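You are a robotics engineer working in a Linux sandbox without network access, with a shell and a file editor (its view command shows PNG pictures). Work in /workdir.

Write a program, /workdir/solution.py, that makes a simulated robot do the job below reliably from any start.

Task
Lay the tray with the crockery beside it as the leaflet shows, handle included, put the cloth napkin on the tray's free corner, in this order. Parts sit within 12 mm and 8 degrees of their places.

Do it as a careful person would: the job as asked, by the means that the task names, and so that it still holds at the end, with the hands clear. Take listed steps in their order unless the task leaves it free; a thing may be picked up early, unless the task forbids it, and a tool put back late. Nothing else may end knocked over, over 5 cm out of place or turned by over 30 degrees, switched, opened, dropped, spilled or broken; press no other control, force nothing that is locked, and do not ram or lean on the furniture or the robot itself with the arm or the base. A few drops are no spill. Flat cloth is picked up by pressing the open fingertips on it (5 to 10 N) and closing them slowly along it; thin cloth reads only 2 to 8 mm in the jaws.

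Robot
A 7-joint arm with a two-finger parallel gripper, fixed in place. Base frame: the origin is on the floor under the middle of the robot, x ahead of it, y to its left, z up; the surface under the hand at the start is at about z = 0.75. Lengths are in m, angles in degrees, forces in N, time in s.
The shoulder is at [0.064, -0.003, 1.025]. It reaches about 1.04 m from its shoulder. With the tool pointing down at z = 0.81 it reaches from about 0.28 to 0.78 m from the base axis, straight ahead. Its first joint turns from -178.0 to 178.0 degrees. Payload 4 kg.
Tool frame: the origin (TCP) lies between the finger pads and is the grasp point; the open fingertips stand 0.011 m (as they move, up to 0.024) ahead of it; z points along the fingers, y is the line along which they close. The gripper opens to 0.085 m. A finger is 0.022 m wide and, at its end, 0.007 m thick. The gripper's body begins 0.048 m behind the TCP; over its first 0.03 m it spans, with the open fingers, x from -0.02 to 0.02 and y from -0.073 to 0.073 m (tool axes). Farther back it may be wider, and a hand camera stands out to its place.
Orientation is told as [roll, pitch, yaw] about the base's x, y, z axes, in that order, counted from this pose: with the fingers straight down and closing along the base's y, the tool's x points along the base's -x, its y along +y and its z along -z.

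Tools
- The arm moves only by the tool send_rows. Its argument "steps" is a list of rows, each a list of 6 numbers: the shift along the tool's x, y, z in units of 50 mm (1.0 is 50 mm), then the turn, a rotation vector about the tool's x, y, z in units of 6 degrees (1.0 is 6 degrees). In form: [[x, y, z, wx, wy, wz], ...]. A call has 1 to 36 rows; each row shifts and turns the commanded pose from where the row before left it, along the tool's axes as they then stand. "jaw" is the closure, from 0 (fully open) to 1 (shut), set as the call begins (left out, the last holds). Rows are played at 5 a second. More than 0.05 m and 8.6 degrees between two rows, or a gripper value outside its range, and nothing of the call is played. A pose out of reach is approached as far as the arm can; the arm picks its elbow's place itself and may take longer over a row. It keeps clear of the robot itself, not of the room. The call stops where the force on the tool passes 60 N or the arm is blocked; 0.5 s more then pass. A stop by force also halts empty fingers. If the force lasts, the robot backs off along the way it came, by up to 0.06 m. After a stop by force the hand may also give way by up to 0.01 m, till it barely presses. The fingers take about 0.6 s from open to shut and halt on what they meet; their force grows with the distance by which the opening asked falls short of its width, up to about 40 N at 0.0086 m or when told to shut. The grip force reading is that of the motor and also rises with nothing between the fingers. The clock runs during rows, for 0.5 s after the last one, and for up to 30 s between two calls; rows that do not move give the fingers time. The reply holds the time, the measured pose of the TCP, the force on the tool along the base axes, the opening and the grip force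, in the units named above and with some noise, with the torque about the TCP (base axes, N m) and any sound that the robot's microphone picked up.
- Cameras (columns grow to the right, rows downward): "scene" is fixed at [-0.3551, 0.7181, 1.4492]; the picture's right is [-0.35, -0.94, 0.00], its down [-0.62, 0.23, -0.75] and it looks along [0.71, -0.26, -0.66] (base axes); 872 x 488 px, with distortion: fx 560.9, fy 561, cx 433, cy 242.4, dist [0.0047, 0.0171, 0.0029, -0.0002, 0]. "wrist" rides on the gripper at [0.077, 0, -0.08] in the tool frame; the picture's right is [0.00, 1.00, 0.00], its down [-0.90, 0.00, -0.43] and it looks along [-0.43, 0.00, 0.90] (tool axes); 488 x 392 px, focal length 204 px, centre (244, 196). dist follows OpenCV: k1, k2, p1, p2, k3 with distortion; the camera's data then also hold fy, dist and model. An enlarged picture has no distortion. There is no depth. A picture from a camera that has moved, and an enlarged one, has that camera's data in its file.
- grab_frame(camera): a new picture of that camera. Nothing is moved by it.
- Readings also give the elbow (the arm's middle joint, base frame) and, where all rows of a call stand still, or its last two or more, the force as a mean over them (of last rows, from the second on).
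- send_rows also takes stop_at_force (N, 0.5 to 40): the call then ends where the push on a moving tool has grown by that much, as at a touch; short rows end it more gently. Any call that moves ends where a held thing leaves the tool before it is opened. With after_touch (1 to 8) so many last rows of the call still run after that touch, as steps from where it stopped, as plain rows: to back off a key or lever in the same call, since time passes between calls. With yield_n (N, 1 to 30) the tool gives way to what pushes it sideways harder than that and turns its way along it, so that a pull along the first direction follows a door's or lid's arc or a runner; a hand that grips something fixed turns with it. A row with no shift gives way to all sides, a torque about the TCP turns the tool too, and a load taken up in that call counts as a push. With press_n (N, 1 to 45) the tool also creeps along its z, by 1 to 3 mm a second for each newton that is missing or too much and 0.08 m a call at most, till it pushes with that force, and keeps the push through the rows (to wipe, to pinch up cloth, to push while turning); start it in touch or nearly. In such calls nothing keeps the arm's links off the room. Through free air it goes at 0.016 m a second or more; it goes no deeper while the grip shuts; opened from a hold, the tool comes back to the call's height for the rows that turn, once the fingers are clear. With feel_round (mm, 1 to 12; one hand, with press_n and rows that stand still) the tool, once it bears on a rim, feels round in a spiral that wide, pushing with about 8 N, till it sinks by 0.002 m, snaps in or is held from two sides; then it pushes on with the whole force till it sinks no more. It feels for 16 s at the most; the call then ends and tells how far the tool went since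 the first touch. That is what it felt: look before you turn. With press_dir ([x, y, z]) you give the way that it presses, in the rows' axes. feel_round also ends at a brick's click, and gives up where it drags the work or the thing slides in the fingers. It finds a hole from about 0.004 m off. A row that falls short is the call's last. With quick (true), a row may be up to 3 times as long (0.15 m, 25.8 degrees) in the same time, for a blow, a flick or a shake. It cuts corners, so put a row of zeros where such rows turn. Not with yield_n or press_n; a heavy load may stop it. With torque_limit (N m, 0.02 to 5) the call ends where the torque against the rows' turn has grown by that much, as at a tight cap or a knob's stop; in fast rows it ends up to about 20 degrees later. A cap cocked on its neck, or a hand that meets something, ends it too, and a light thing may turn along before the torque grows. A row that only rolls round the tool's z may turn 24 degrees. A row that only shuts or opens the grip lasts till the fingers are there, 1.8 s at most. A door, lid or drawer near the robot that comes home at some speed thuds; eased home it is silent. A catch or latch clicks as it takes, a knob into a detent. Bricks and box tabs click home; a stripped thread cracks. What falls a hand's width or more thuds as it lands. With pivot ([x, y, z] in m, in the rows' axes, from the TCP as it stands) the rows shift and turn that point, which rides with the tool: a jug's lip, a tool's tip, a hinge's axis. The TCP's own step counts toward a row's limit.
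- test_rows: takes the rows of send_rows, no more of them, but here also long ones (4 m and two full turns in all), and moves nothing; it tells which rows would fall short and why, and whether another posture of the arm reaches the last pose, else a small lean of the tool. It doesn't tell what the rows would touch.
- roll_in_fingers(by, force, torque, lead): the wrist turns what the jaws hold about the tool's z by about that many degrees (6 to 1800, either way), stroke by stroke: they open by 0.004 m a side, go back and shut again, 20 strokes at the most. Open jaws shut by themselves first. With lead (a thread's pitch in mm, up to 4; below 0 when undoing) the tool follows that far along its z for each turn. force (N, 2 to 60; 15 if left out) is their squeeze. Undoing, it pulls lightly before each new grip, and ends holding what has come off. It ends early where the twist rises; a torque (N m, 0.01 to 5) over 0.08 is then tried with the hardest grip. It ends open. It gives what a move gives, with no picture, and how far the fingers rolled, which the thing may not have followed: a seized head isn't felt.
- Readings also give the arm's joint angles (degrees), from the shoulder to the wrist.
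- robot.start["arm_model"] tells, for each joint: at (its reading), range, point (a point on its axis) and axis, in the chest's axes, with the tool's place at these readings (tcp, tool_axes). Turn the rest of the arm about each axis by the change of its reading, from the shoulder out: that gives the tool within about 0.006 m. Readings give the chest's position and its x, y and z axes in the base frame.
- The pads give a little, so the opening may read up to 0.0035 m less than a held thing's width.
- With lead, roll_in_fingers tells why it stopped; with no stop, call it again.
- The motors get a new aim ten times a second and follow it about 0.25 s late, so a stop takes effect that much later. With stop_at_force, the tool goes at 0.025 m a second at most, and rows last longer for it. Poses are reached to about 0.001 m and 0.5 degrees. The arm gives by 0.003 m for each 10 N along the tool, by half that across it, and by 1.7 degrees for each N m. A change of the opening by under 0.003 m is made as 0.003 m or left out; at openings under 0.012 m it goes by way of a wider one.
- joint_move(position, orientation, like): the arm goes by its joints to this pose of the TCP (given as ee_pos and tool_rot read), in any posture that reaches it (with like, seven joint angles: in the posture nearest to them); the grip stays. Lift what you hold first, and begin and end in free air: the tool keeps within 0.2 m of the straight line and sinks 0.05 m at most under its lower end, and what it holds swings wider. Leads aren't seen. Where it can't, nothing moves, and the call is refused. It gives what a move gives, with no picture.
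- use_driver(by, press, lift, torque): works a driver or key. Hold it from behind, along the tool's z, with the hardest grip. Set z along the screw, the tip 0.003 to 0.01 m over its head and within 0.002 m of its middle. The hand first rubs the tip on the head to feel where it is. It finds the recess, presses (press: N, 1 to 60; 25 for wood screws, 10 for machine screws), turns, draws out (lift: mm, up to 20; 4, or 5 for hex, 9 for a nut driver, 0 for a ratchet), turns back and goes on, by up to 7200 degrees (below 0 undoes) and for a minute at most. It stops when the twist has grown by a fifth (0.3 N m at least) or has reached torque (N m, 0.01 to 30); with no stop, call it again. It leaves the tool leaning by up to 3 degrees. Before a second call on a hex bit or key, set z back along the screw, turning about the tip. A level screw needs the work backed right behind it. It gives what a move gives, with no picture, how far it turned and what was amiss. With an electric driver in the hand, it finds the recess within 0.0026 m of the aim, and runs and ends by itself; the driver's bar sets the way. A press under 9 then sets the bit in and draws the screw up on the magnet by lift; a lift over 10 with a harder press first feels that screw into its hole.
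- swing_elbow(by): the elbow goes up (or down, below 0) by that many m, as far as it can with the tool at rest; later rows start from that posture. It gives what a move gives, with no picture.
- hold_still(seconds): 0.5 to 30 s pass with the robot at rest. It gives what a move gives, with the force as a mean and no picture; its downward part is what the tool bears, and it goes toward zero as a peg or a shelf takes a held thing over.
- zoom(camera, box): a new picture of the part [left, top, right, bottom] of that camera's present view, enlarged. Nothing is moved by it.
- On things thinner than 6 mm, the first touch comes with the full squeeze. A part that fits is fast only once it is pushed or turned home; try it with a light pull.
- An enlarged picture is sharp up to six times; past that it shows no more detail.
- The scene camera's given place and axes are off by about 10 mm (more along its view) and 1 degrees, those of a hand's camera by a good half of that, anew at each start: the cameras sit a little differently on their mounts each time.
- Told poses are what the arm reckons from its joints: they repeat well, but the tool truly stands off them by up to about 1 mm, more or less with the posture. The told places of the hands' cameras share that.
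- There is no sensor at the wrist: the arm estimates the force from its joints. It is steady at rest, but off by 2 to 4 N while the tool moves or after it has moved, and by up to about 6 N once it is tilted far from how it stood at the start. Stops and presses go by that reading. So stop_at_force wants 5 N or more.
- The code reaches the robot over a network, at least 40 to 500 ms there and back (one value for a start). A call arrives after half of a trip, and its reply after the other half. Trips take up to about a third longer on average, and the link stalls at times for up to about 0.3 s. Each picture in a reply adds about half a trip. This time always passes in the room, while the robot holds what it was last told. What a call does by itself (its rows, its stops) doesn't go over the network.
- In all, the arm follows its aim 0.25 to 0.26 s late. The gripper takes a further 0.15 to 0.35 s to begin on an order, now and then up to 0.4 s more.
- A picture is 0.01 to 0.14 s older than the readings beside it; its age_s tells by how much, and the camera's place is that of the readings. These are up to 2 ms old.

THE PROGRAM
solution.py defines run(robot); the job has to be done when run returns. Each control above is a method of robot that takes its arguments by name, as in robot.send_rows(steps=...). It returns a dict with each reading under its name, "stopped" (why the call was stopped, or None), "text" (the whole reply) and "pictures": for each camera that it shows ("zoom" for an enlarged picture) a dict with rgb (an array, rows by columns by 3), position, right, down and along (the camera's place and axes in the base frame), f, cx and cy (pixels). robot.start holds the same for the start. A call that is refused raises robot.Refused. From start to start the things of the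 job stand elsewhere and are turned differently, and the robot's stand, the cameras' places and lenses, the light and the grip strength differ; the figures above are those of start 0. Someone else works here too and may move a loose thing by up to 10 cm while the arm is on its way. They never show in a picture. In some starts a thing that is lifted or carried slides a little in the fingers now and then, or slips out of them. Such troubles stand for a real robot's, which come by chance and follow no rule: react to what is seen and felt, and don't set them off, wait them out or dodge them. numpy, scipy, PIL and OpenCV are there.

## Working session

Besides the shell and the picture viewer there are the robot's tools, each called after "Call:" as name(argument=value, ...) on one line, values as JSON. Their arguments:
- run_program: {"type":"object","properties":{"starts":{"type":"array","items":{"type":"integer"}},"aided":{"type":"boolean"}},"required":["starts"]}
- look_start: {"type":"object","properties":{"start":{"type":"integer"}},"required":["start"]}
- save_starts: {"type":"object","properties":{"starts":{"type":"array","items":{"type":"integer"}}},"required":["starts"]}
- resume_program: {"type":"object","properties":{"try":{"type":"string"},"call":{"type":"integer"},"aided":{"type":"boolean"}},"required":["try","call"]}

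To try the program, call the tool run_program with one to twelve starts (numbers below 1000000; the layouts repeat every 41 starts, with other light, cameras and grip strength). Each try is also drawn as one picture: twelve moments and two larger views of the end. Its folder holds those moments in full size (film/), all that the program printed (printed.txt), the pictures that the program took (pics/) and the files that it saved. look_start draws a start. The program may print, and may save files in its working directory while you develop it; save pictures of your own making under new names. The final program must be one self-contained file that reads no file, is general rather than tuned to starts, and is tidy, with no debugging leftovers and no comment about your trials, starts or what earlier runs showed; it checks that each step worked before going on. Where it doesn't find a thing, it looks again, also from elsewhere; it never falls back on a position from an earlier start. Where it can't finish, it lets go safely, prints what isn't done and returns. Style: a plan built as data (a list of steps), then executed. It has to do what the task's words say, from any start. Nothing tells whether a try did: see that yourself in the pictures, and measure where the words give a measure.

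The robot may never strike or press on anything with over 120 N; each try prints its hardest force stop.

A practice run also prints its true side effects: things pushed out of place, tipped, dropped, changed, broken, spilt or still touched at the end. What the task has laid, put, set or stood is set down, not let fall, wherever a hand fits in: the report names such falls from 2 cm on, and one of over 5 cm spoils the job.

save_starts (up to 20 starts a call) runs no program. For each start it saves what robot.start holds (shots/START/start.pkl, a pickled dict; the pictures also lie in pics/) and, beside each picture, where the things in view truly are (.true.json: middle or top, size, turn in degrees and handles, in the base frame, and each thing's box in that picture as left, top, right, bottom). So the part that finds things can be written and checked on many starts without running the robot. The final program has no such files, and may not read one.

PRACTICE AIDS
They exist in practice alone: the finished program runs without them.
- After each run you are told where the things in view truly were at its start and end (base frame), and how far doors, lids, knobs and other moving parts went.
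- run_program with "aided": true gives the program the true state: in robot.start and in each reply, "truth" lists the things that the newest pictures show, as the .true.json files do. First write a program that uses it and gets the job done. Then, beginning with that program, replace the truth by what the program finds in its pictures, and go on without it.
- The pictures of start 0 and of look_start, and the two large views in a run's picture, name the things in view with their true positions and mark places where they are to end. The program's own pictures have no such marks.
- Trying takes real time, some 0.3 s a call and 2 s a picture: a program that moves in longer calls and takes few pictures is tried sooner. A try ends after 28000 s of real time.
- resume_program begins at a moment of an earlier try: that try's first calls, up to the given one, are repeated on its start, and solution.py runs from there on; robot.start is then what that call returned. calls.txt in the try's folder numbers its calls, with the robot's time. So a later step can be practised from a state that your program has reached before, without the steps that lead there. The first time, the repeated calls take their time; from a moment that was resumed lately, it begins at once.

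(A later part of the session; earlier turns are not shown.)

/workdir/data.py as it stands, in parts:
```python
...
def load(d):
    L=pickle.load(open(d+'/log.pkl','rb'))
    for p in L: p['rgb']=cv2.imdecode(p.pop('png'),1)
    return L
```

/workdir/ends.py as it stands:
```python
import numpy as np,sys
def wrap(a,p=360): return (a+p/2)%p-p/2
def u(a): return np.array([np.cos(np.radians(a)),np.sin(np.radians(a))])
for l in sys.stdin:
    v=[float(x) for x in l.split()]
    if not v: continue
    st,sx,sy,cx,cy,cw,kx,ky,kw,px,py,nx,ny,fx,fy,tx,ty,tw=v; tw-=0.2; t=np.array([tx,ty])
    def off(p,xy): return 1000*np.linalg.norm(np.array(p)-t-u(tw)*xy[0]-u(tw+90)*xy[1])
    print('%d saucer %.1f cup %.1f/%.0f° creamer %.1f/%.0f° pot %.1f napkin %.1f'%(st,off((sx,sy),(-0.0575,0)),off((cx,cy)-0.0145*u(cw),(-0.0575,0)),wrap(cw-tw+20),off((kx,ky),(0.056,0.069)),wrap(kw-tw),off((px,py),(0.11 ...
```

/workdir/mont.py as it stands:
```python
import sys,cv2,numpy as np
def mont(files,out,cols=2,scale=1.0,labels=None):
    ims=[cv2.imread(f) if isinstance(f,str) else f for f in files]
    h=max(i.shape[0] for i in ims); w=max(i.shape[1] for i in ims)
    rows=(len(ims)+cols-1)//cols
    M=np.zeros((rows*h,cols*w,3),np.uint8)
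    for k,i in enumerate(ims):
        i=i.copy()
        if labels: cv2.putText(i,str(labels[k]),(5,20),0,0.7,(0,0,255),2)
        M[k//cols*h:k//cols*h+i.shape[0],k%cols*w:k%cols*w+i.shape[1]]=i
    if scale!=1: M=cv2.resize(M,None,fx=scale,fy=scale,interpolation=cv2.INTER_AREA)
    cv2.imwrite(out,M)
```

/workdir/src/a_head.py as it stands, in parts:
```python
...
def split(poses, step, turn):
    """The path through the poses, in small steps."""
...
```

Call:
run_program(starts=[504396,134977,739990,960834,88476,762329,84183,835718,280779,671041,918231,718467], aided=false)

```text
start 504396: the program ran to its end; ended at 299 s after 247 calls; force stops 0; side effects: none; picture: runs/036_start504396/film.png
truly, at the start (base frame, m): saucer middle [0.744, 0.294, 0.761], turned -25.0 degrees; coffee cup middle [0.349, 0.636, 0.784], turned 53.0 degrees; steel creamer middle [0.219, 0.573, 0.777], turned -24.0 degrees; small sugar pot middle [0.594, 0.161, 0.778], turned -31.0 degrees; cloth napkin middle [0.473, 0.322, 0.752], its own corners [[0.395, 0.33, 0.751], [0.401, 0.316, 0.753], [0.403, 0.322, 0.753], [0.4, 0.325, 0.755]], 28% lying open; tray's free corner top [0.591, 0.402, 0.754], turned -44.0 degrees
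truly, at the end (base frame, m): saucer middle [0.518, 0.52, 0.765], turned 5.0 degrees; coffee cup middle [0.527, 0.505, 0.796], turned -64.0 degrees; steel creamer middle [0.646, 0.493, 0.781], turned -45.0 degrees; small sugar pot middle [0.684, 0.454, 0.782], turned -70.0 degrees; cloth napkin middle [0.588, 0.396, 0.757], its own corners [[0.511, 0.395, 0.755], [0.516, 0.385, 0.757], [0.518, 0.39, 0.758], [0.519, 0.399, 0.759]], 26% lying open; tray's free corner top [0.591, 0.402, 0.754], turned -44.0 degrees; wooden tray middle [0.556, 0.483, 0.757], turned -44.0 degrees; leaflet middle [0.693, 0.672, 0.883], turned -46.0 degrees
The tray is laid and the napkin lies on its free corner.

start 134977: the program ran to its end; ended at 294 s after 248 calls; force stops 0; side effects: none; picture: runs/036_start134977/film.png
truly, at the start (base frame, m): saucer middle [0.656, 0.209, 0.761], turned 138.0 degrees; coffee cup middle [0.317, 0.595, 0.784], turned -128.0 degrees; steel creamer middle [0.182, 0.54, 0.777], turned -30.0 degrees; small sugar pot middle [0.557, 0.13, 0.778], turned -28.0 degrees; cloth napkin middle [0.438, 0.287, 0.752], its own corners [[0.359, 0.295, 0.751], [0.366, 0.281, 0.753], [0.368, 0.286, 0.753], [0.365, 0.29, 0.755]], 28% lying open; tray's free corner top [0.556, 0.366, 0.754], turned -44.0 degrees; wooden tray middle [0.52, 0.448, 0.757], turned -44.0 degrees
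truly, at the end (base frame, m): saucer middle [0.481, 0.484, 0.765], turned 168.0 degrees; coffee cup middle [0.487, 0.469, 0.796], turned -66.0 degrees; steel creamer middle [0.611, 0.456, 0.781], turned -46.0 degrees; small sugar pot middle [0.649, 0.418, 0.782], turned -27.0 degrees; cloth napkin middle [0.559, 0.364, 0.758], its own corners [[0.48, 0.367, 0.756], [0.487, 0.357, 0.758], [0.49, 0.363, 0.758], [0.49, 0.37, 0.761]], 27% lying open; tray's free corner top [0.556, 0.366, 0.754], turned -44.0 degrees; wooden tray middle [0.52, 0.448, 0.757], turned -44.0 degrees
The tray is laid and the napkin lies on its free corner.

start 739990: the program ran to its end; ended at 368 s after 257 calls; force stops 0; side effects: none; picture: runs/036_start739990/film.png
truly, at the start (base frame, m): saucer middle [0.733, -0.168, 0.761], turned -84.0 degrees; coffee cup middle [0.726, 0.374, 0.784], turned 83.0 degrees; steel creamer middle [0.568, 0.433, 0.777], turned -122.0 degrees; small sugar pot middle [0.554, -0.146, 0.778], turned -107.0 degrees; cloth napkin middle [0.562, 0.043, 0.752], its own corners [[0.513, 0.104, 0.751], [0.507, 0.09, 0.753], [0.512, 0.092, 0.753], [0.513, 0.097, 0.755]], 28% lying open; tray's free corner top [0.702, 0.016, 0.754], turned -89.0 degrees; wooden tray middle [0.735, 0.098, 0.757], turned -89.0 degrees
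truly, at the end (base frame, m): saucer middle [0.735, 0.153, 0.765], turned -70.0 degrees; coffee cup middle [0.729, 0.138, 0.796], turned -110.0 degrees; steel creamer middle [0.804, 0.042, 0.781], turned -89.0 degrees; small sugar pot middle [0.805, -0.012, 0.782], turned -107.0 degrees; cloth napkin middle [0.708, 0.012, 0.761], its own corners [[0.657, 0.052, 0.755], [0.655, 0.054, 0.756], [0.658, 0.058, 0.757], [0.658, 0.062, 0.758]], 25% lying open; tray's free corner top [0.702, 0.016, 0.754], turned -89.0 degrees; wooden tray middle [0.735, 0.098, 0.757], turned -89.0 degrees
The tray is laid and the napkin lies on its free corner.

start 960834: the program ran to its end; ended at 326 s after 286 calls; force stops 0; side effects: none; picture: runs/036_start960834/film.png
truly, at the start (base frame, m): saucer middle [0.583, 0.356, 0.761], turned -37.0 degrees; coffee cup middle [0.242, 0.781, 0.784], turned 144.0 degrees; steel creamer middle [0.147, 0.686, 0.777], turned -32.0 degrees; small sugar pot middle [0.449, 0.287, 0.778], turned -37.0 degrees; cloth napkin middle [0.367, 0.428, 0.752], its own corners [[0.289, 0.436, 0.751], [0.295, 0.422, 0.753], [0.297, 0.428, 0.753], [0.294, 0.431, 0.755]], 28% lying open; tray's free corner top [0.485, 0.508, 0.754], turned -44.0 degrees
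truly, at the end (base frame, m): saucer middle [0.409, 0.629, 0.765], turned -23.0 degrees; coffee cup middle [0.416, 0.617, 0.796], turned -63.0 degrees; steel creamer middle [0.54, 0.599, 0.781], turned -44.0 degrees; small sugar pot middle [0.579, 0.561, 0.782], turned -37.0 degrees; cloth napkin middle [0.488, 0.507, 0.757], its own corners [[0.411, 0.514, 0.756], [0.419, 0.503, 0.758], [0.418, 0.505, 0.758], [0.416, 0.507, 0.76]], 27% lying open; tray's free corner top [0.485, 0.508, 0.754], turned -44.0 degrees; wooden tray middle [0.45, 0.589, 0.757], turned -44.0 degrees
The tray is laid and the napkin lies on its free corner.

start 88476: the program ran to its end; ended at 323 s after 253 calls; force stops 0; side effects: none; picture: runs/036_start88476/film.png
truly, at the start (base frame, m): saucer middle [0.593, 0.392, 0.761], turned -45.0 degrees; coffee cup middle [0.273, 0.689, 0.784], turned -134.0 degrees; steel creamer middle [0.129, 0.718, 0.777], turned -17.0 degrees; small sugar pot middle [0.451, 0.294, 0.778], turned -47.0 degrees; cloth napkin middle [0.367, 0.428, 0.752], its own corners [[0.289, 0.436, 0.751], [0.295, 0.422, 0.753], [0.297, 0.428, 0.753], [0.294, 0.431, 0.755]], 28% lying open; tray's free corner top [0.485, 0.508, 0.754], turned -44.0 degrees; wooden tray middle [0.449, 0.589, 0.757], turned -44.0 degrees
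truly, at the end (base frame, m): saucer middle [0.41, 0.629, 0.765], turned -29.0 degrees; coffee cup middle [0.415, 0.617, 0.796], turned -62.0 degrees; steel creamer middle [0.537, 0.597, 0.781], turned -44.0 degrees; small sugar pot middle [0.576, 0.561, 0.782], turned -47.0 degrees; cloth napkin middle [0.485, 0.51, 0.758], its own corners [[0.408, 0.51, 0.755], [0.414, 0.5, 0.759], [0.416, 0.508, 0.761], [0.418, 0.516, 0.761]], 26% lying open; tray's free corner top [0.485, 0.508, 0.754], turned -44.0 degrees; wooden tray middle [0.45, 0.589, 0.757], turned -44.0 degrees
The tray is laid and the napkin lies on its free corner.

start 762329: the program ran to its end; ended at 434 s after 340 calls; force stops 0; side effects: none; picture: runs/036_start762329/film.png
truly, at the start (base frame, m): saucer middle [0.597, 0.287, 0.761], turned -45.0 degrees; coffee cup middle [0.207, 0.685, 0.784], turned -90.0 degrees; steel creamer middle [0.078, 0.538, 0.777], turned -32.0 degrees; small sugar pot middle [0.429, 0.194, 0.778], turned -15.0 degrees; cloth napkin middle [0.332, 0.322, 0.752], its own corners [[0.253, 0.33, 0.751], [0.26, 0.316, 0.753], [0.261, 0.322, 0.753], [0.259, 0.325, 0.755]], 28% lying open; tray's free corner top [0.449, 0.402, 0.754], turned -44.0 degrees; wooden tray middle [0.414, 0.483, 0.757], turned -44.0 degrees
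truly, at the end (base frame, m): saucer middle [0.374, 0.523, 0.765], turned -28.0 degrees; coffee cup middle [0.381, 0.511, 0.796], turned -65.0 degrees; steel creamer middle [0.505, 0.493, 0.781], turned -45.0 degrees; small sugar pot middle [0.545, 0.457, 0.782], turned 0.0 degrees; cloth napkin middle [0.453, 0.402, 0.758], its own corners [[0.375, 0.403, 0.755], [0.384, 0.394, 0.761], [0.385, 0.401, 0.761], [0.384, 0.405, 0.762]], 27% lying open; tray's free corner top [0.449, 0.402, 0.754], turned -44.0 degrees; wooden tray middle [0.414, 0.483, 0.757], turned -44.0 degrees
The tray is laid and the napkin lies on its free corner.

start 84183: the program ran to its end; ended at 322 s after 230 calls; force stops 0; side effects: none; picture: runs/036_start84183/film.png
truly, at the start (base frame, m): saucer middle [0.553, 0.261, 0.761], turned -33.0 degrees; coffee cup middle [0.16, 0.627, 0.784], turned 153.0 degrees; steel creamer middle [0.018, 0.531, 0.777], turned -32.0 degrees; small sugar pot middle [0.442, 0.142, 0.778], turned -18.0 degrees; cloth napkin middle [0.296, 0.287, 0.752], its own corners [[0.218, 0.295, 0.751], [0.225, 0.281, 0.753], [0.226, 0.286, 0.753], [0.224, 0.29, 0.755]], 28% lying open; tray's free corner top [0.414, 0.366, 0.754], turned -44.0 degrees; wooden tray middle [0.379, 0.448, 0.757], turned -44.0 degrees
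truly, at the end (base frame, m): saucer middle [0.339, 0.486, 0.765], turned -32.0 degrees; coffee cup middle [0.345, 0.473, 0.796], turned -63.0 degrees; steel creamer middle [0.468, 0.457, 0.781], turned -45.0 degrees; small sugar pot middle [0.508, 0.418, 0.782], turned -3.0 degrees; cloth napkin middle [0.411, 0.362, 0.758], its own corners [[0.333, 0.36, 0.755], [0.341, 0.35, 0.757], [0.343, 0.357, 0.757], [0.342, 0.363, 0.76]], 27% lying open; tray's free corner top [0.414, 0.366, 0.754], turned -44.0 degrees; wooden tray middle [0.379, 0.448, 0.757], turned -44.0 degrees
The tray is laid and the napkin lies on its free corner.

start 835718: the program ran to its end; ended at 345 s after 252 calls; force stops 0; side effects: none; picture: runs/036_start835718/film.png
truly, at the start (base frame, m): saucer middle [0.716, 0.294, 0.761], turned -52.0 degrees; coffee cup middle [0.331, 0.56, 0.784], turned -128.0 degrees; steel creamer middle [0.203, 0.614, 0.777], turned -61.0 degrees; small sugar pot middle [0.592, 0.161, 0.778], turned -44.0 degrees; cloth napkin middle [0.473, 0.322, 0.752], its own corners [[0.395, 0.33, 0.751], [0.401, 0.316, 0.753], [0.403, 0.322, 0.753], [0.4, 0.325, 0.755]], 28% lying open; tray's free corner top [0.591, 0.402, 0.754], turned -44.0 degrees; wooden tray middle [0.556, 0.483, 0.757], turned -44.0 degrees
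truly, at the end (base frame, m): saucer middle [0.514, 0.524, 0.765], turned -23.0 degrees; coffee cup middle [0.52, 0.511, 0.796], turned -66.0 degrees; steel creamer middle [0.646, 0.492, 0.781], turned -45.0 degrees; small sugar pot middle [0.684, 0.454, 0.782], turned -44.0 degrees; cloth napkin middle [0.591, 0.403, 0.763], its own corners [[0.52, 0.408, 0.755], [0.53, 0.401, 0.757], [0.533, 0.409, 0.757], [0.532, 0.411, 0.758]], 21% lying open; tray's free corner top [0.591, 0.402, 0.754], turned -44.0 degrees; wooden tray middle [0.556, 0.483, 0.757], turned -44.0 degrees
The tray is laid and the napkin lies on its free corner.

start 280779: the program ran to its end; ended at 283 s after 240 calls; force stops 0; side effects: none; picture: runs/036_start280779/film.png
truly, at the start (base frame, m): saucer middle [0.578, 0.387, 0.761], turned -41.0 degrees; coffee cup middle [0.256, 0.774, 0.784], turned 2.0 degrees; steel creamer middle [0.136, 0.711, 0.777], turned -70.0 degrees; small sugar pot middle [0.447, 0.29, 0.778], turned -37.0 degrees; cloth napkin middle [0.367, 0.428, 0.752], its own corners [[0.289, 0.436, 0.751], [0.295, 0.422, 0.753], [0.297, 0.428, 0.753], [0.294, 0.431, 0.755]], 28% lying open; tray's free corner top [0.485, 0.508, 0.754], turned -44.0 degrees
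truly, at the end (base frame, m): saucer middle [0.412, 0.628, 0.765], turned -26.0 degrees; coffee cup middle [0.42, 0.616, 0.796], turned -62.0 degrees; steel creamer middle [0.539, 0.599, 0.781], turned -44.0 degrees; small sugar pot middle [0.578, 0.563, 0.782], turned -37.0 degrees; cloth napkin middle [0.486, 0.508, 0.758], its own corners [[0.409, 0.508, 0.755], [0.416, 0.499, 0.758], [0.418, 0.506, 0.759], [0.417, 0.511, 0.761]], 26% lying open; tray's free corner top [0.485, 0.508, 0.754], turned -44.0 degrees; wooden tray middle [0.45, 0.589, 0.757], turned -44.0 degrees
The tray is laid and the napkin lies on its free corner.

start 671041: the program ran to its end; ended at 307 s after 252 calls; force stops 0; side effects: none; picture: runs/036_start671041/film.png
truly, at the start (base frame, m): saucer middle [0.59, 0.211, 0.761], turned -45.0 degrees; coffee cup middle [0.267, 0.633, 0.784], turned -28.0 degrees; steel creamer middle [0.122, 0.571, 0.777], turned -9.0 degrees; small sugar pot middle [0.486, 0.11, 0.778], turned -71.0 degrees; cloth napkin middle [0.367, 0.287, 0.752], its own corners [[0.289, 0.295, 0.751], [0.295, 0.281, 0.753], [0.297, 0.286, 0.753], [0.294, 0.29, 0.755]], 28% lying open; tray's free corner top [0.485, 0.366, 0.754], turned -44.0 degrees; wooden tray middle [0.45, 0.448, 0.757], turned -44.0 degrees; leaflet middle [0.696, 0.574, 0.883], turned -37.0 degrees
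truly, at the end (base frame, m): saucer middle [0.409, 0.486, 0.765], turned -30.0 degrees; coffee cup middle [0.414, 0.472, 0.796], turned -65.0 degrees; steel creamer middle [0.538, 0.458, 0.781], turned -43.0 degrees; small sugar pot middle [0.577, 0.42, 0.782], turned -71.0 degrees; cloth napkin middle [0.487, 0.367, 0.758], its own corners [[0.409, 0.369, 0.755], [0.415, 0.357, 0.758], [0.417, 0.365, 0.758], [0.419, 0.375, 0.761]], 27% lying open; tray's free corner top [0.485, 0.366, 0.754], turned -44.0 degrees; wooden tray middle [0.45, 0.448, 0.757], turned -44.0 degrees
The tray is laid and the napkin lies on its free corner.

start 918231: the program ran to its end; ended at 319 s after 243 calls; force stops 0; side effects: none; picture: runs/036_start918231/film.png
truly, at the start (base frame, m): saucer middle [0.538, 0.31, 0.761], turned -142.0 degrees; coffee cup middle [0.151, 0.666, 0.784], turned 110.0 degrees; steel creamer middle [-0.009, 0.564, 0.777], turned -72.0 degrees; small sugar pot middle [0.376, 0.201, 0.778], turned -24.0 degrees; cloth napkin middle [0.261, 0.322, 0.752], its own corners [[0.183, 0.33, 0.751], [0.189, 0.316, 0.753], [0.191, 0.322, 0.753], [0.188, 0.325, 0.755]], 28% lying open; tray's free corner top [0.379, 0.402, 0.754], turned -44.0 degrees; wooden tray middle [0.343, 0.483, 0.757], turned -44.0 degrees; leaflet middle [0.546, 0.659, 0.883], turned -36.0 degrees
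truly, at the end (base frame, m): saucer middle [0.306, 0.521, 0.765], turned -142.0 degrees; coffee cup middle [0.311, 0.508, 0.796], turned -63.0 degrees; steel creamer middle [0.434, 0.494, 0.781], turned -45.0 degrees; small sugar pot middle [0.474, 0.455, 0.782], turned 7.0 degrees; cloth napkin middle [0.381, 0.402, 0.758], its own corners [[0.304, 0.403, 0.755], [0.31, 0.393, 0.758], [0.312, 0.4, 0.758], [0.312, 0.405, 0.76]], 27% lying open; tray's free corner top [0.379, 0.402, 0.754], turned -44.0 degrees; wooden tray middle [0.343, 0.483, 0.757], turned -44.0 degrees
The tray is laid and the napkin lies on its free corner.

start 718467: the program ran to its end; ended at 303 s after 250 calls; force stops 0; side effects: none; picture: runs/036_start718467/film.png
truly, at the start (base frame, m): saucer middle [0.575, 0.353, 0.761], turned -45.0 degrees; coffee cup middle [0.189, 0.712, 0.784], turned 43.0 degrees; steel creamer middle [0.093, 0.642, 0.777], turned -37.0 degrees; small sugar pot middle [0.467, 0.229, 0.778], turned -77.0 degrees; cloth napkin middle [0.332, 0.393, 0.752], its own corners [[0.253, 0.401, 0.751], [0.26, 0.387, 0.753], [0.261, 0.392, 0.753], [0.259, 0.396, 0.755]], 28% lying open; tray's free corner top [0.449, 0.472, 0.754], turned -44.0 degrees; wooden tray middle [0.414, 0.554, 0.757], turned -44.0 degrees
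truly, at the end (base frame, m): saucer middle [0.373, 0.596, 0.765], turned -30.0 degrees; coffee cup middle [0.379, 0.581, 0.796], turned -65.0 degrees; steel creamer middle [0.504, 0.564, 0.781], turned -45.0 degrees; small sugar pot middle [0.542, 0.525, 0.782], turned -77.0 degrees; cloth napkin middle [0.451, 0.473, 0.758], its own corners [[0.374, 0.477, 0.755], [0.379, 0.465, 0.758], [0.381, 0.471, 0.76], [0.384, 0.482, 0.761]], 26% lying open; tray's free corner top [0.449, 0.472, 0.754], turned -44.0 degrees; wooden tray middle [0.414, 0.554, 0.757], turned -44.0 degrees
The tray is laid and the napkin lies on its free corner.
```

```bash
cd /workdir && python3 ends.py <<'EOF'
504396 .518 .52 .527 .505 -64 .646 .493 -45 .684 .454 .588 .396 .591 .402 .556 .483 -44
134977 .481 .484 .487 .469 -66 .611 .456 -46 .649 .418 .559 .364 .556 .366 .52 .448 -44
739990 .735 .153 .729 .138 -110 .804 .042 -89 .805 -.012 .708 .012 .702 .016 .735 .098 -89
960834 .409 .629 .416 .617 -63 .54 .599 -44 .579 .561 .488 .507 .485 .508 .45 .589 -44
88476 .41 .629 .415 .617 -62 .537 .597 -44 .576 .561 .485 .51 .485 .508 .45 .589 -44
762329 .374 .523 .381 .511 -65 .505 .493 -45 .545 .457 .453 .402 .449 .402 .414 .483 -44
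84183 .339 .486 .345 .473 -63 .468 .457 -45 .508 .418 .411 .362 .414 .366 .379 .448 -44
835718 .514 .524 .52 .511 -66 .646 .492 -45 .684 .454 .591 .403 .591 .402 .556 .483 -44
280779 .412 .628 .42 .616 -62 .539 .599 -44 .578 .563 .486 .508 .485 .508 .45 .589 -44
671041 .409 .486 .414 .472 -65 .538 .458 -43 .577 .42 .487 .367 .485 .366 .45 .448 -44
918231 .306 .521 .311 .508 -63 .434 .494 -45 .474 .455 .381 .402 .379 .402 .343 .483 -44
718467 .373 .596 .379 .581 -65 .504 .564 -45 .542 .525 .451 .473 .449 .472 .414 .554 -44
EOF
head -c 900 runs/036_start762329/calls.txt; echo; ls runs/036_start762329 runs/036_start762329/film; grep -c -i "left the tool" runs/036_*/calls.txt
python3 - <<'EOF'
import glob,cv2
from mont import mont
ims=[];lab=[]
for d in sorted(glob.glob('runs/036_*')):
    f=sorted(glob.glob(d+'/pics/*_zoom.png'))[-1]
    ims.append(cv2.resize(cv2.imread(f),(380,380))); lab.append(d.split('start')[1])
mont(ims,'tmp/a.png',cols=4,scale=1,labels=lab)
EOF
```

```text
504396 saucer 4.5 cup 7.7/0° creamer 1.8/-1° pot 2.1 napkin 6.7
134977 saucer 4.7 cup 6.3/-2° creamer 3.7/-2° pot 3.4 napkin 3.6
739990 saucer 2.6 cup 3.9/-1° creamer 1.2/0° pot 1.1 napkin 7.2
960834 saucer 0.2 cup 1.0/1° creamer 1.8/0° pot 2.2 napkin 3.2
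88476 saucer 1.2 cup 0.9/2° creamer 2.7/0° pot 1.2 napkin 2.0
762329 saucer 1.2 cup 2.3/-1° creamer 2.8/-1° pot 4.2 napkin 4.0
84183 saucer 2.4 cup 2.3/1° creamer 1.6/-1° pot 3.4 napkin 5.0
835718 saucer 1.2 cup 1.3/-2° creamer 2.3/-1° pot 2.1 napkin 1.0
280779 saucer 3.4 cup 4.4/2° creamer 0.9/0° pot 1.6 napkin 1.0
671041 saucer 2.1 cup 3.1/-1° creamer 0.5/1° pot 0.8 napkin 2.2
918231 saucer 4.7 cup 3.4/1° creamer 2.8/-1° pot 4.1 napkin 2.0
718467 saucer 1.9 cup 0.1/-1° creamer 1.8/-1° pot 2.1 napkin 2.2
1 0.1 s grab_frame
2 12.7 s joint_move
3 12.8 s grab_frame
4 16.3 s send_rows
5 16.4 s grab_frame
6 19.7 s send_rows
7 19.9 s grab_frame
8 26.3 s send_rows
9 26.4 s grab_frame
10 27.0 s zoom
11 28.6 s send_rows
12 28.8 s grab_frame
13 29.5 s zoom
14 32.5 s send_rows
15 32.7 s grab_frame
16 33.2 s zoom
17 36.1 s send_rows
18 36.3 s grab_frame
19 36.9 s zoom
20 40.9 s send_rows
21 41.0 s grab_frame
22 41.6 s zoom
23 41.9 s test_rows
24 44.7 s send_rows
25 46.3 s send_rows
26 46.5 s grab_frame
27 48.4 s send_rows
28 50.3 s send_rows
29 51.9 s send_rows
30 52.0 s grab_frame
31 53.4 s send_rows
32 53.5 s grab_frame
33 54.8 s send_rows
34 55.0 s grab_frame
35 56.3 s send_rows
36 56.4 s grab_frame
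37 57.8 s send_rows
38 57.9 s grab_frame
39 59.2 s send_rows
40 59.4 s grab_frame
41 60.7 s send_rows
42 60.9 s grab_frame
43 62.2 s send_rows
44 62.3 s grab_frame
45 63.6 s send_rows
46 63.8 s grab_f
runs/036_start762329:
calls.txt
film
film.png
pics
printed.txt
solution.py

runs/036_start762329/film:
00_0s.png
01_26s.png
02_52s.png
03_75s.png
04_99s.png
05_126s.png
06_151s.png
07_188s.png
08_234s.png
09_292s.png
10_363s.png
11_434s.png
runs/036_start134977/calls.txt:0
runs/036_start280779/calls.txt:0
runs/036_start504396/calls.txt:0
runs/036_start671041/calls.txt:0
runs/036_start718467/calls.txt:0
runs/036_start739990/calls.txt:0
runs/036_start762329/calls.txt:0
runs/036_start835718/calls.txt:0
runs/036_start84183/calls.txt:0
runs/036_start88476/calls.txt:0
runs/036_start918231/calls.txt:0
runs/036_start960834/calls.txt:0
```

View /workdir/tmp/a.png

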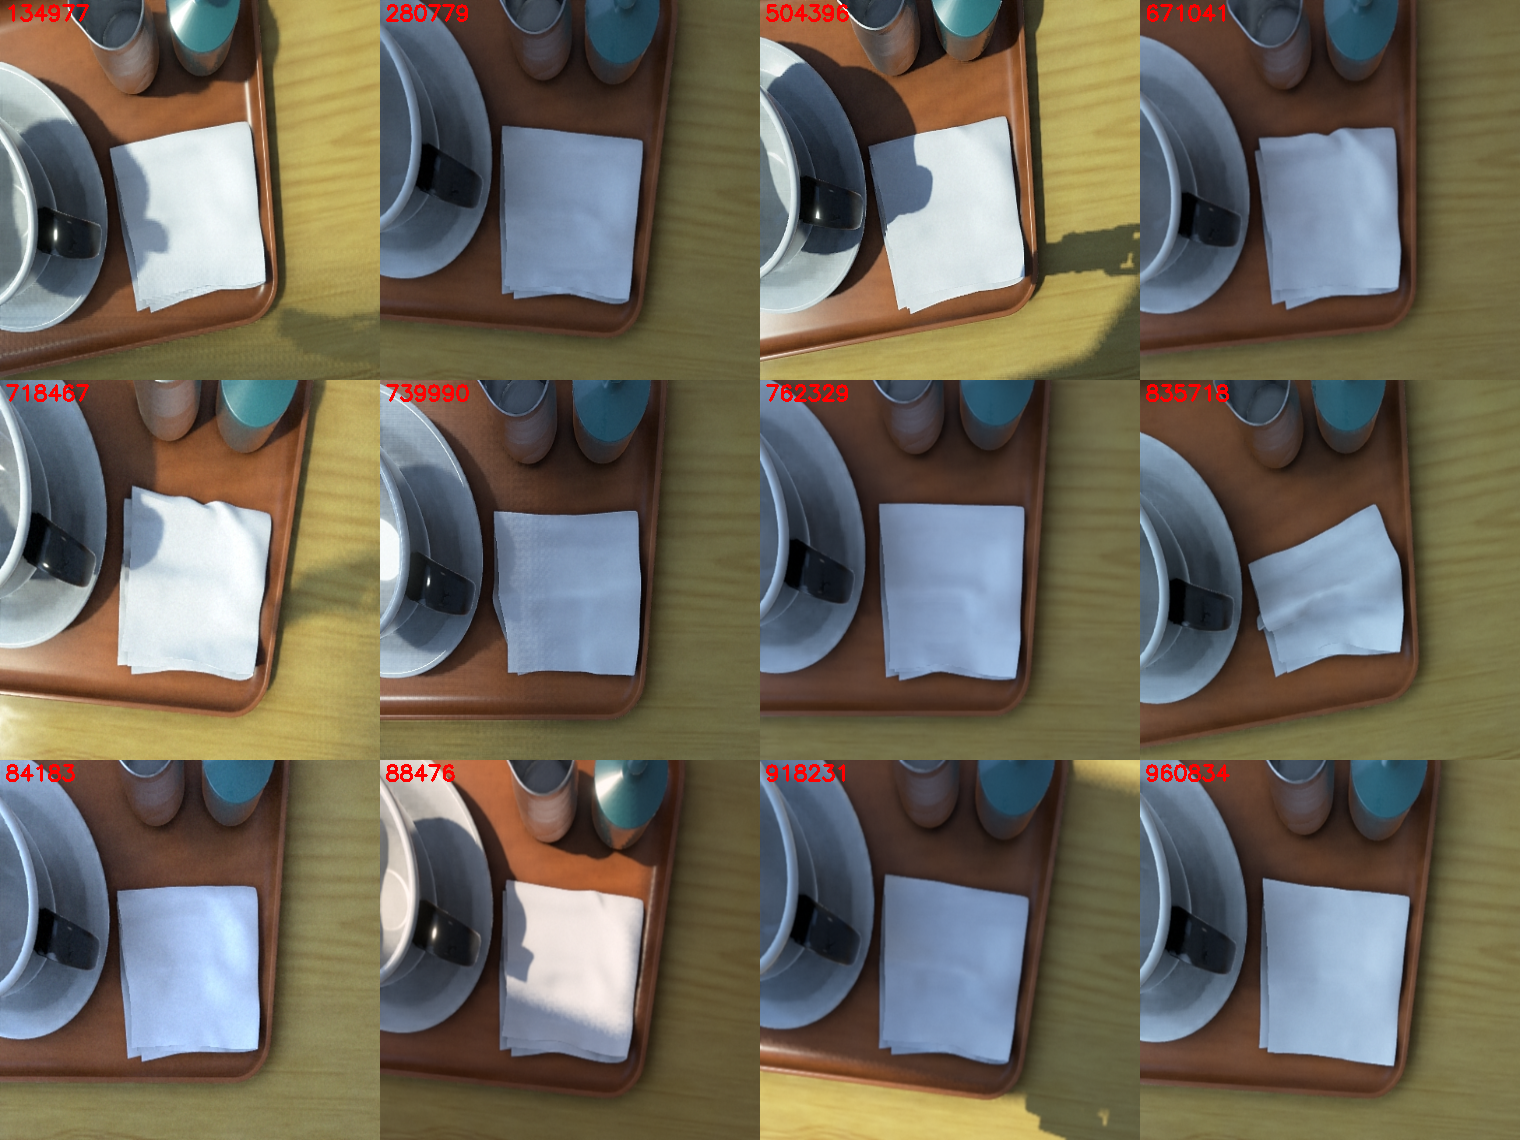

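View /workdir/runs/036_start762329/film.png

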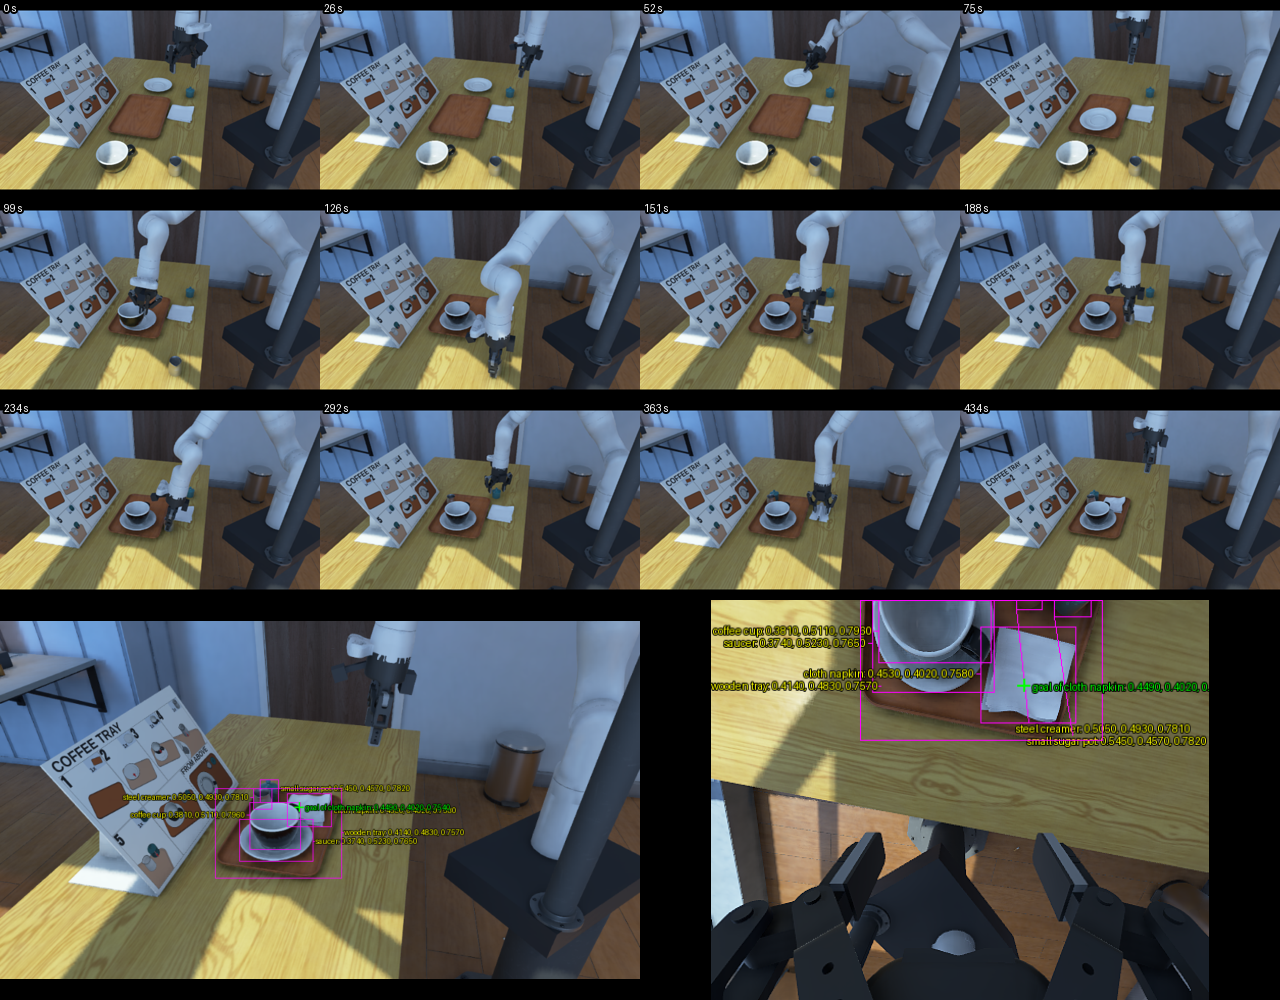

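```bash
cd /workdir && for d in runs/036_*; do echo "${d:14} plans at: $(grep test_rows $d/calls.txt | awk '{printf "%s(%ds) ",$1,$2}')"; done; python3 - <<'EOF'
import glob,cv2,re
from mont import mont
ims=[];lab=[]
for d in sorted(glob.glob('runs/036_*')):
    calls=[l.split() for l in open(d+'/calls.txt')]
    zooms=[int(c[0]) for c in calls if c[-1]=='zoom']; files=sorted(glob.glob(d+'/pics/*_zoom.png'))
    plans=[int(c[0]) for c in calls if c[-1]=='test_rows']
    ks=sorted({max(i for i,z in enumerate(zooms) if z<p) for p in plans})
    for j in range(10):
        if j<len(ks): ims.append(cv2.resize(cv2.imread(files[ks[j]]),(140,120))); lab.append(d.split('start')[1] if j==0 else '')
        else: ims.append(ims[-1]*0); lab.append('')
mont(ims,'tmp/a.png',cols=10,scale=1,labels=lab)
EOF
```

```text
134977 plans at: 23(39s) 59(75s) 84(109s) 94(121s) 142(165s) 190(211s) 219(261s) 
280779 plans at: 23(36s) 59(76s) 84(108s) 134(156s) 182(203s) 211(253s) 
504396 plans at: 23(37s) 59(75s) 85(113s) 137(164s) 159(193s) 203(237s) 
671041 plans at: 23(43s) 63(87s) 88(123s) 142(177s) 194(228s) 223(275s) 
718467 plans at: 23(40s) 59(81s) 69(95s) 94(131s) 144(179s) 192(226s) 221(271s) 
739990 plans at: 23(39s) 59(89s) 90(137s) 111(171s) 165(236s) 213(295s) 
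762329 plans at: 23(41s) 59(81s) 86(118s) 119(158s) 156(203s) 175(227s) 213(268s) 238(302s) 282(350s) 311(399s) 
835718 plans at: 23(45s) 59(91s) 84(128s) 94(143s) 146(202s) 194(256s) 223(306s) 
84183 plans at: 23(43s) 59(88s) 84(131s) 138(193s) 186(252s) 
88476 plans at: 23(39s) 68(87s) 93(124s) 147(185s) 195(238s) 224(290s) 
918231 plans at: 23(43s) 59(84s) 85(127s) 137(182s) 185(234s) 214(286s) 
960834 plans at: 23(39s) 59(76s) 90(111s) 119(145s) 140(171s) 194(221s) 242(265s) 
```

View /workdir/tmp/a.png

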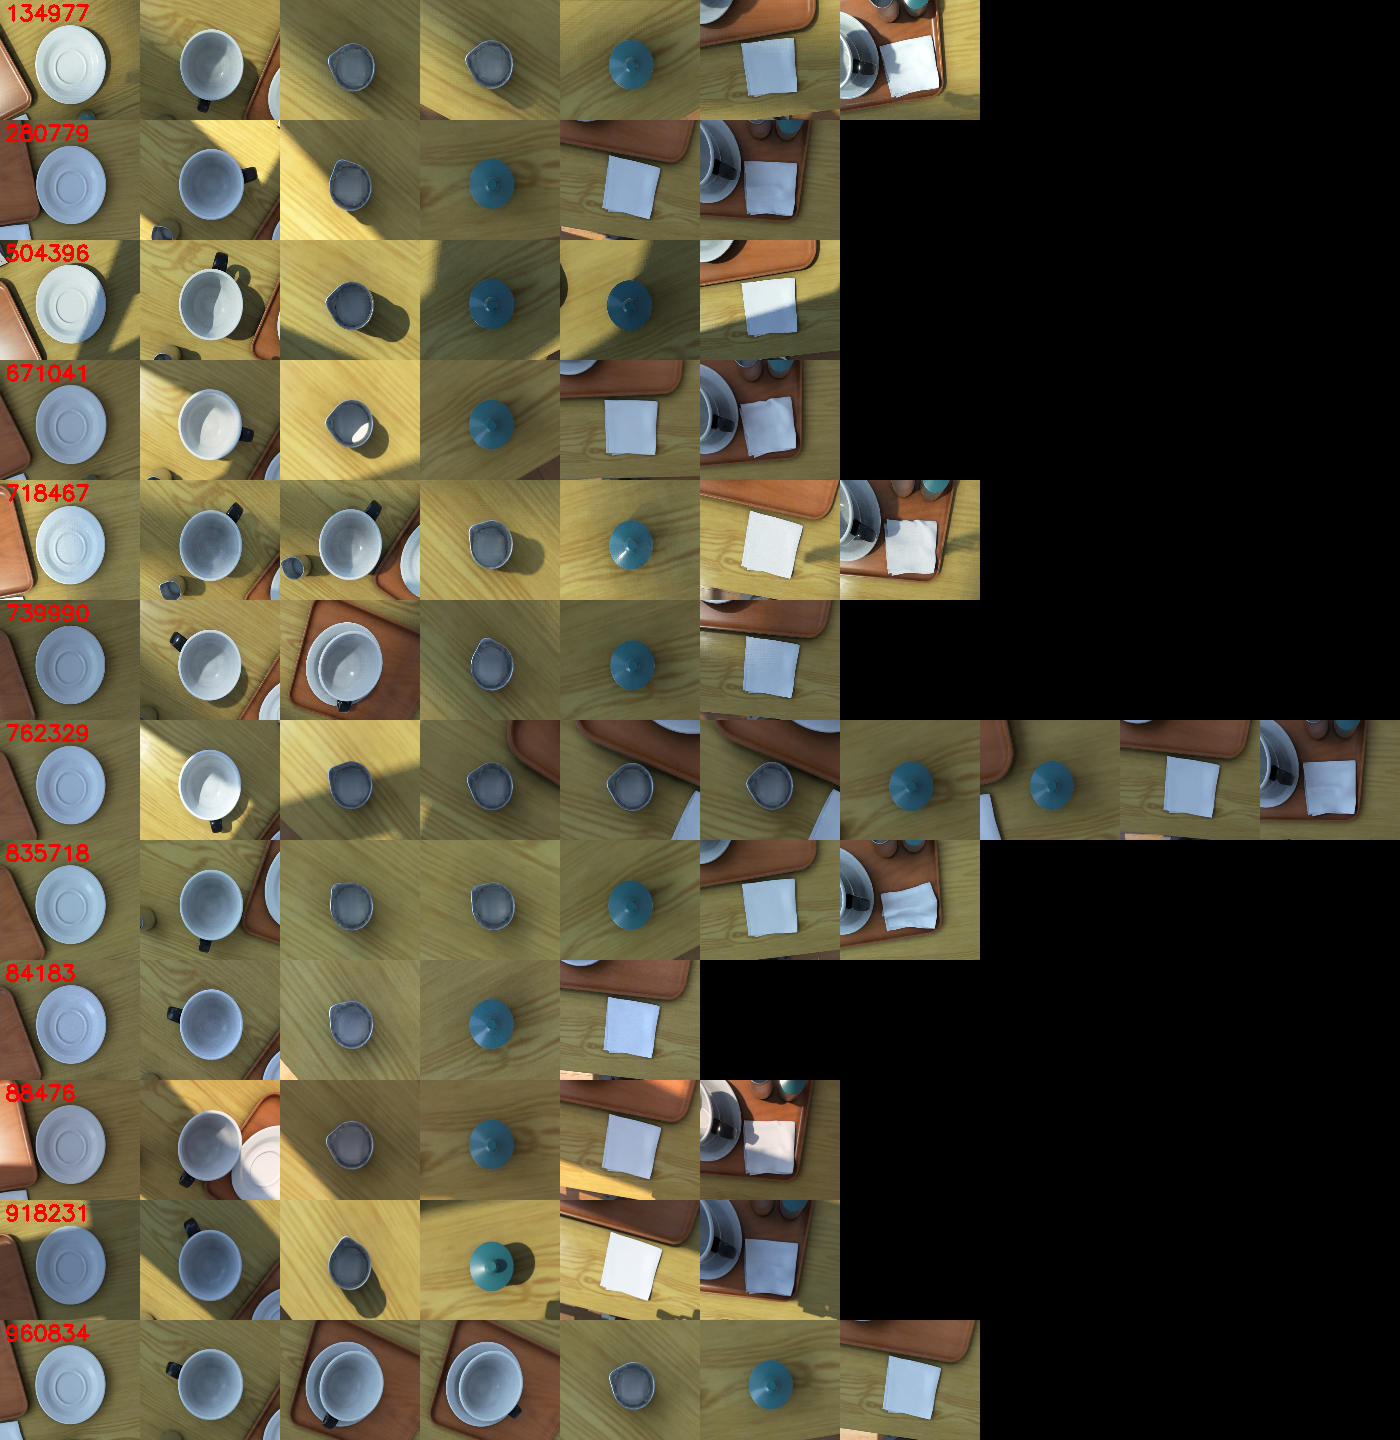

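```bash
cd /workdir && python3 - <<'EOF'
import glob,cv2,json
from mont import mont
ims=[];lab=[]
for s,ends in (('762329',(119,156,175,238)),('504396',(159,))):
    d='runs/036_start'+s
    calls=[l.split() for l in open(d+'/calls.txt')]
    pc=[int(c[0]) for c in calls if c[-1] in('grab_frame','zoom')]
    files=[f for f in sorted(glob.glob(d+'/pics/*.png')) if not f.split('/')[-1].startswith('000')]
    assert len(pc)==len(files),(len(pc),len(files))
    for e in ends:
        print(s,e,' '.join(c[0]+c[-1][0] for c in calls if e-16<int(c[0])<=e))
        low=[(c,f) for c,f in zip(pc,files) if c<e and 'wrist' in f and json.load(open(f[:-3]+'json'))['position'][2]<0.93][-3:]
        for c,f in low: ims.append(cv2.imread(f)[120:340,120:370]); lab.append('%s c%d'%(s,c))
mont(ims,'tmp/a.png',cols=6,scale=1,labels=lab)
EOF
cmp solution.py runs/036_start762329/solution.py && cmp solution.py bak/final_b.py && echo "solution.py is the tried final"
```

```text
762329 119 104s 105g 106s 107g 108s 109s 110s 111s 112s 113s 114s 115g 116s 117g 118z 119t
762329 156 141s 142g 143s 144g 145s 146s 147s 148s 149s 150s 151s 152g 153s 154g 155z 156t
762329 175 160s 161s 162s 163g 164s 165s 166s 167s 168s 169s 170s 171g 172s 173g 174z 175t
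762329 238 223s 224g 225s 226g 227s 228s 229s 230s 231s 232s 233s 234g 235s 236g 237z 238t
504396 159 144g 145s 146g 147s 148s 149s 150s 151s 152s 153g 154s 155g 156s 157g 158z 159t
solution.py is the tried final
```

View /workdir/tmp/a.png

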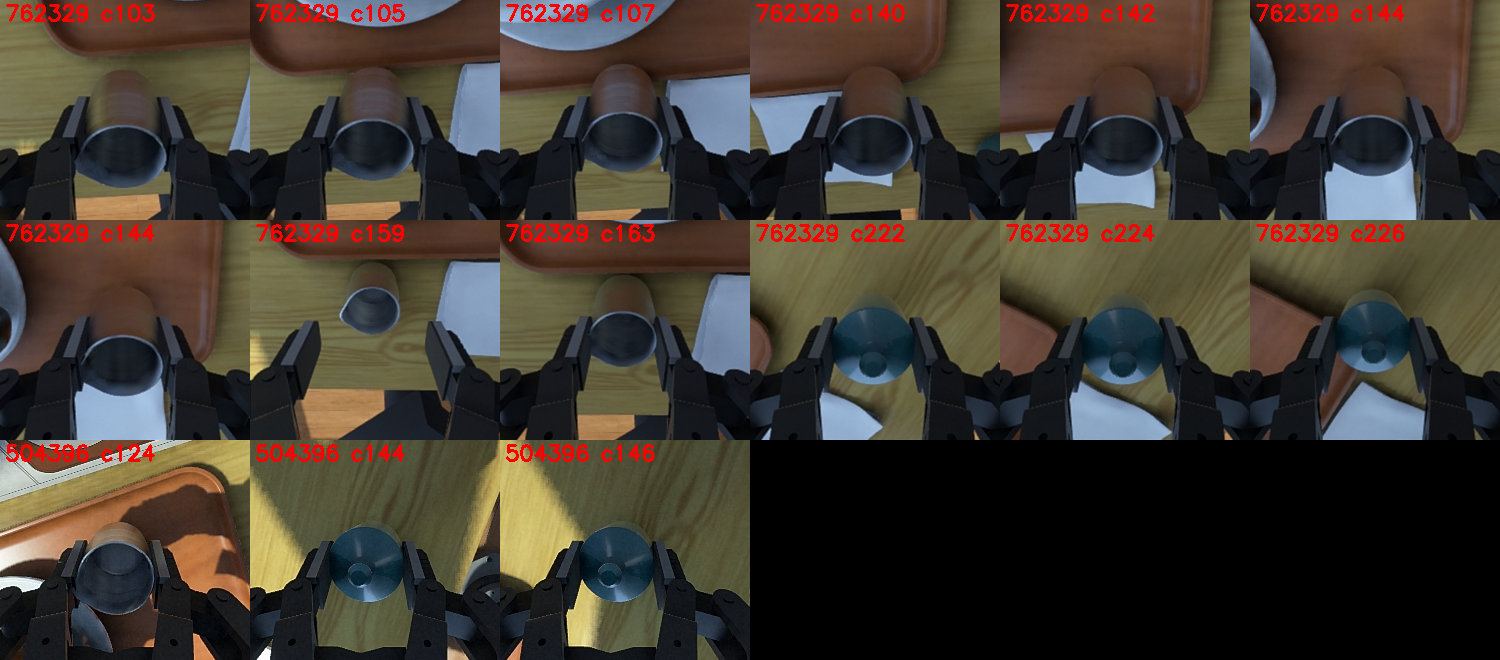

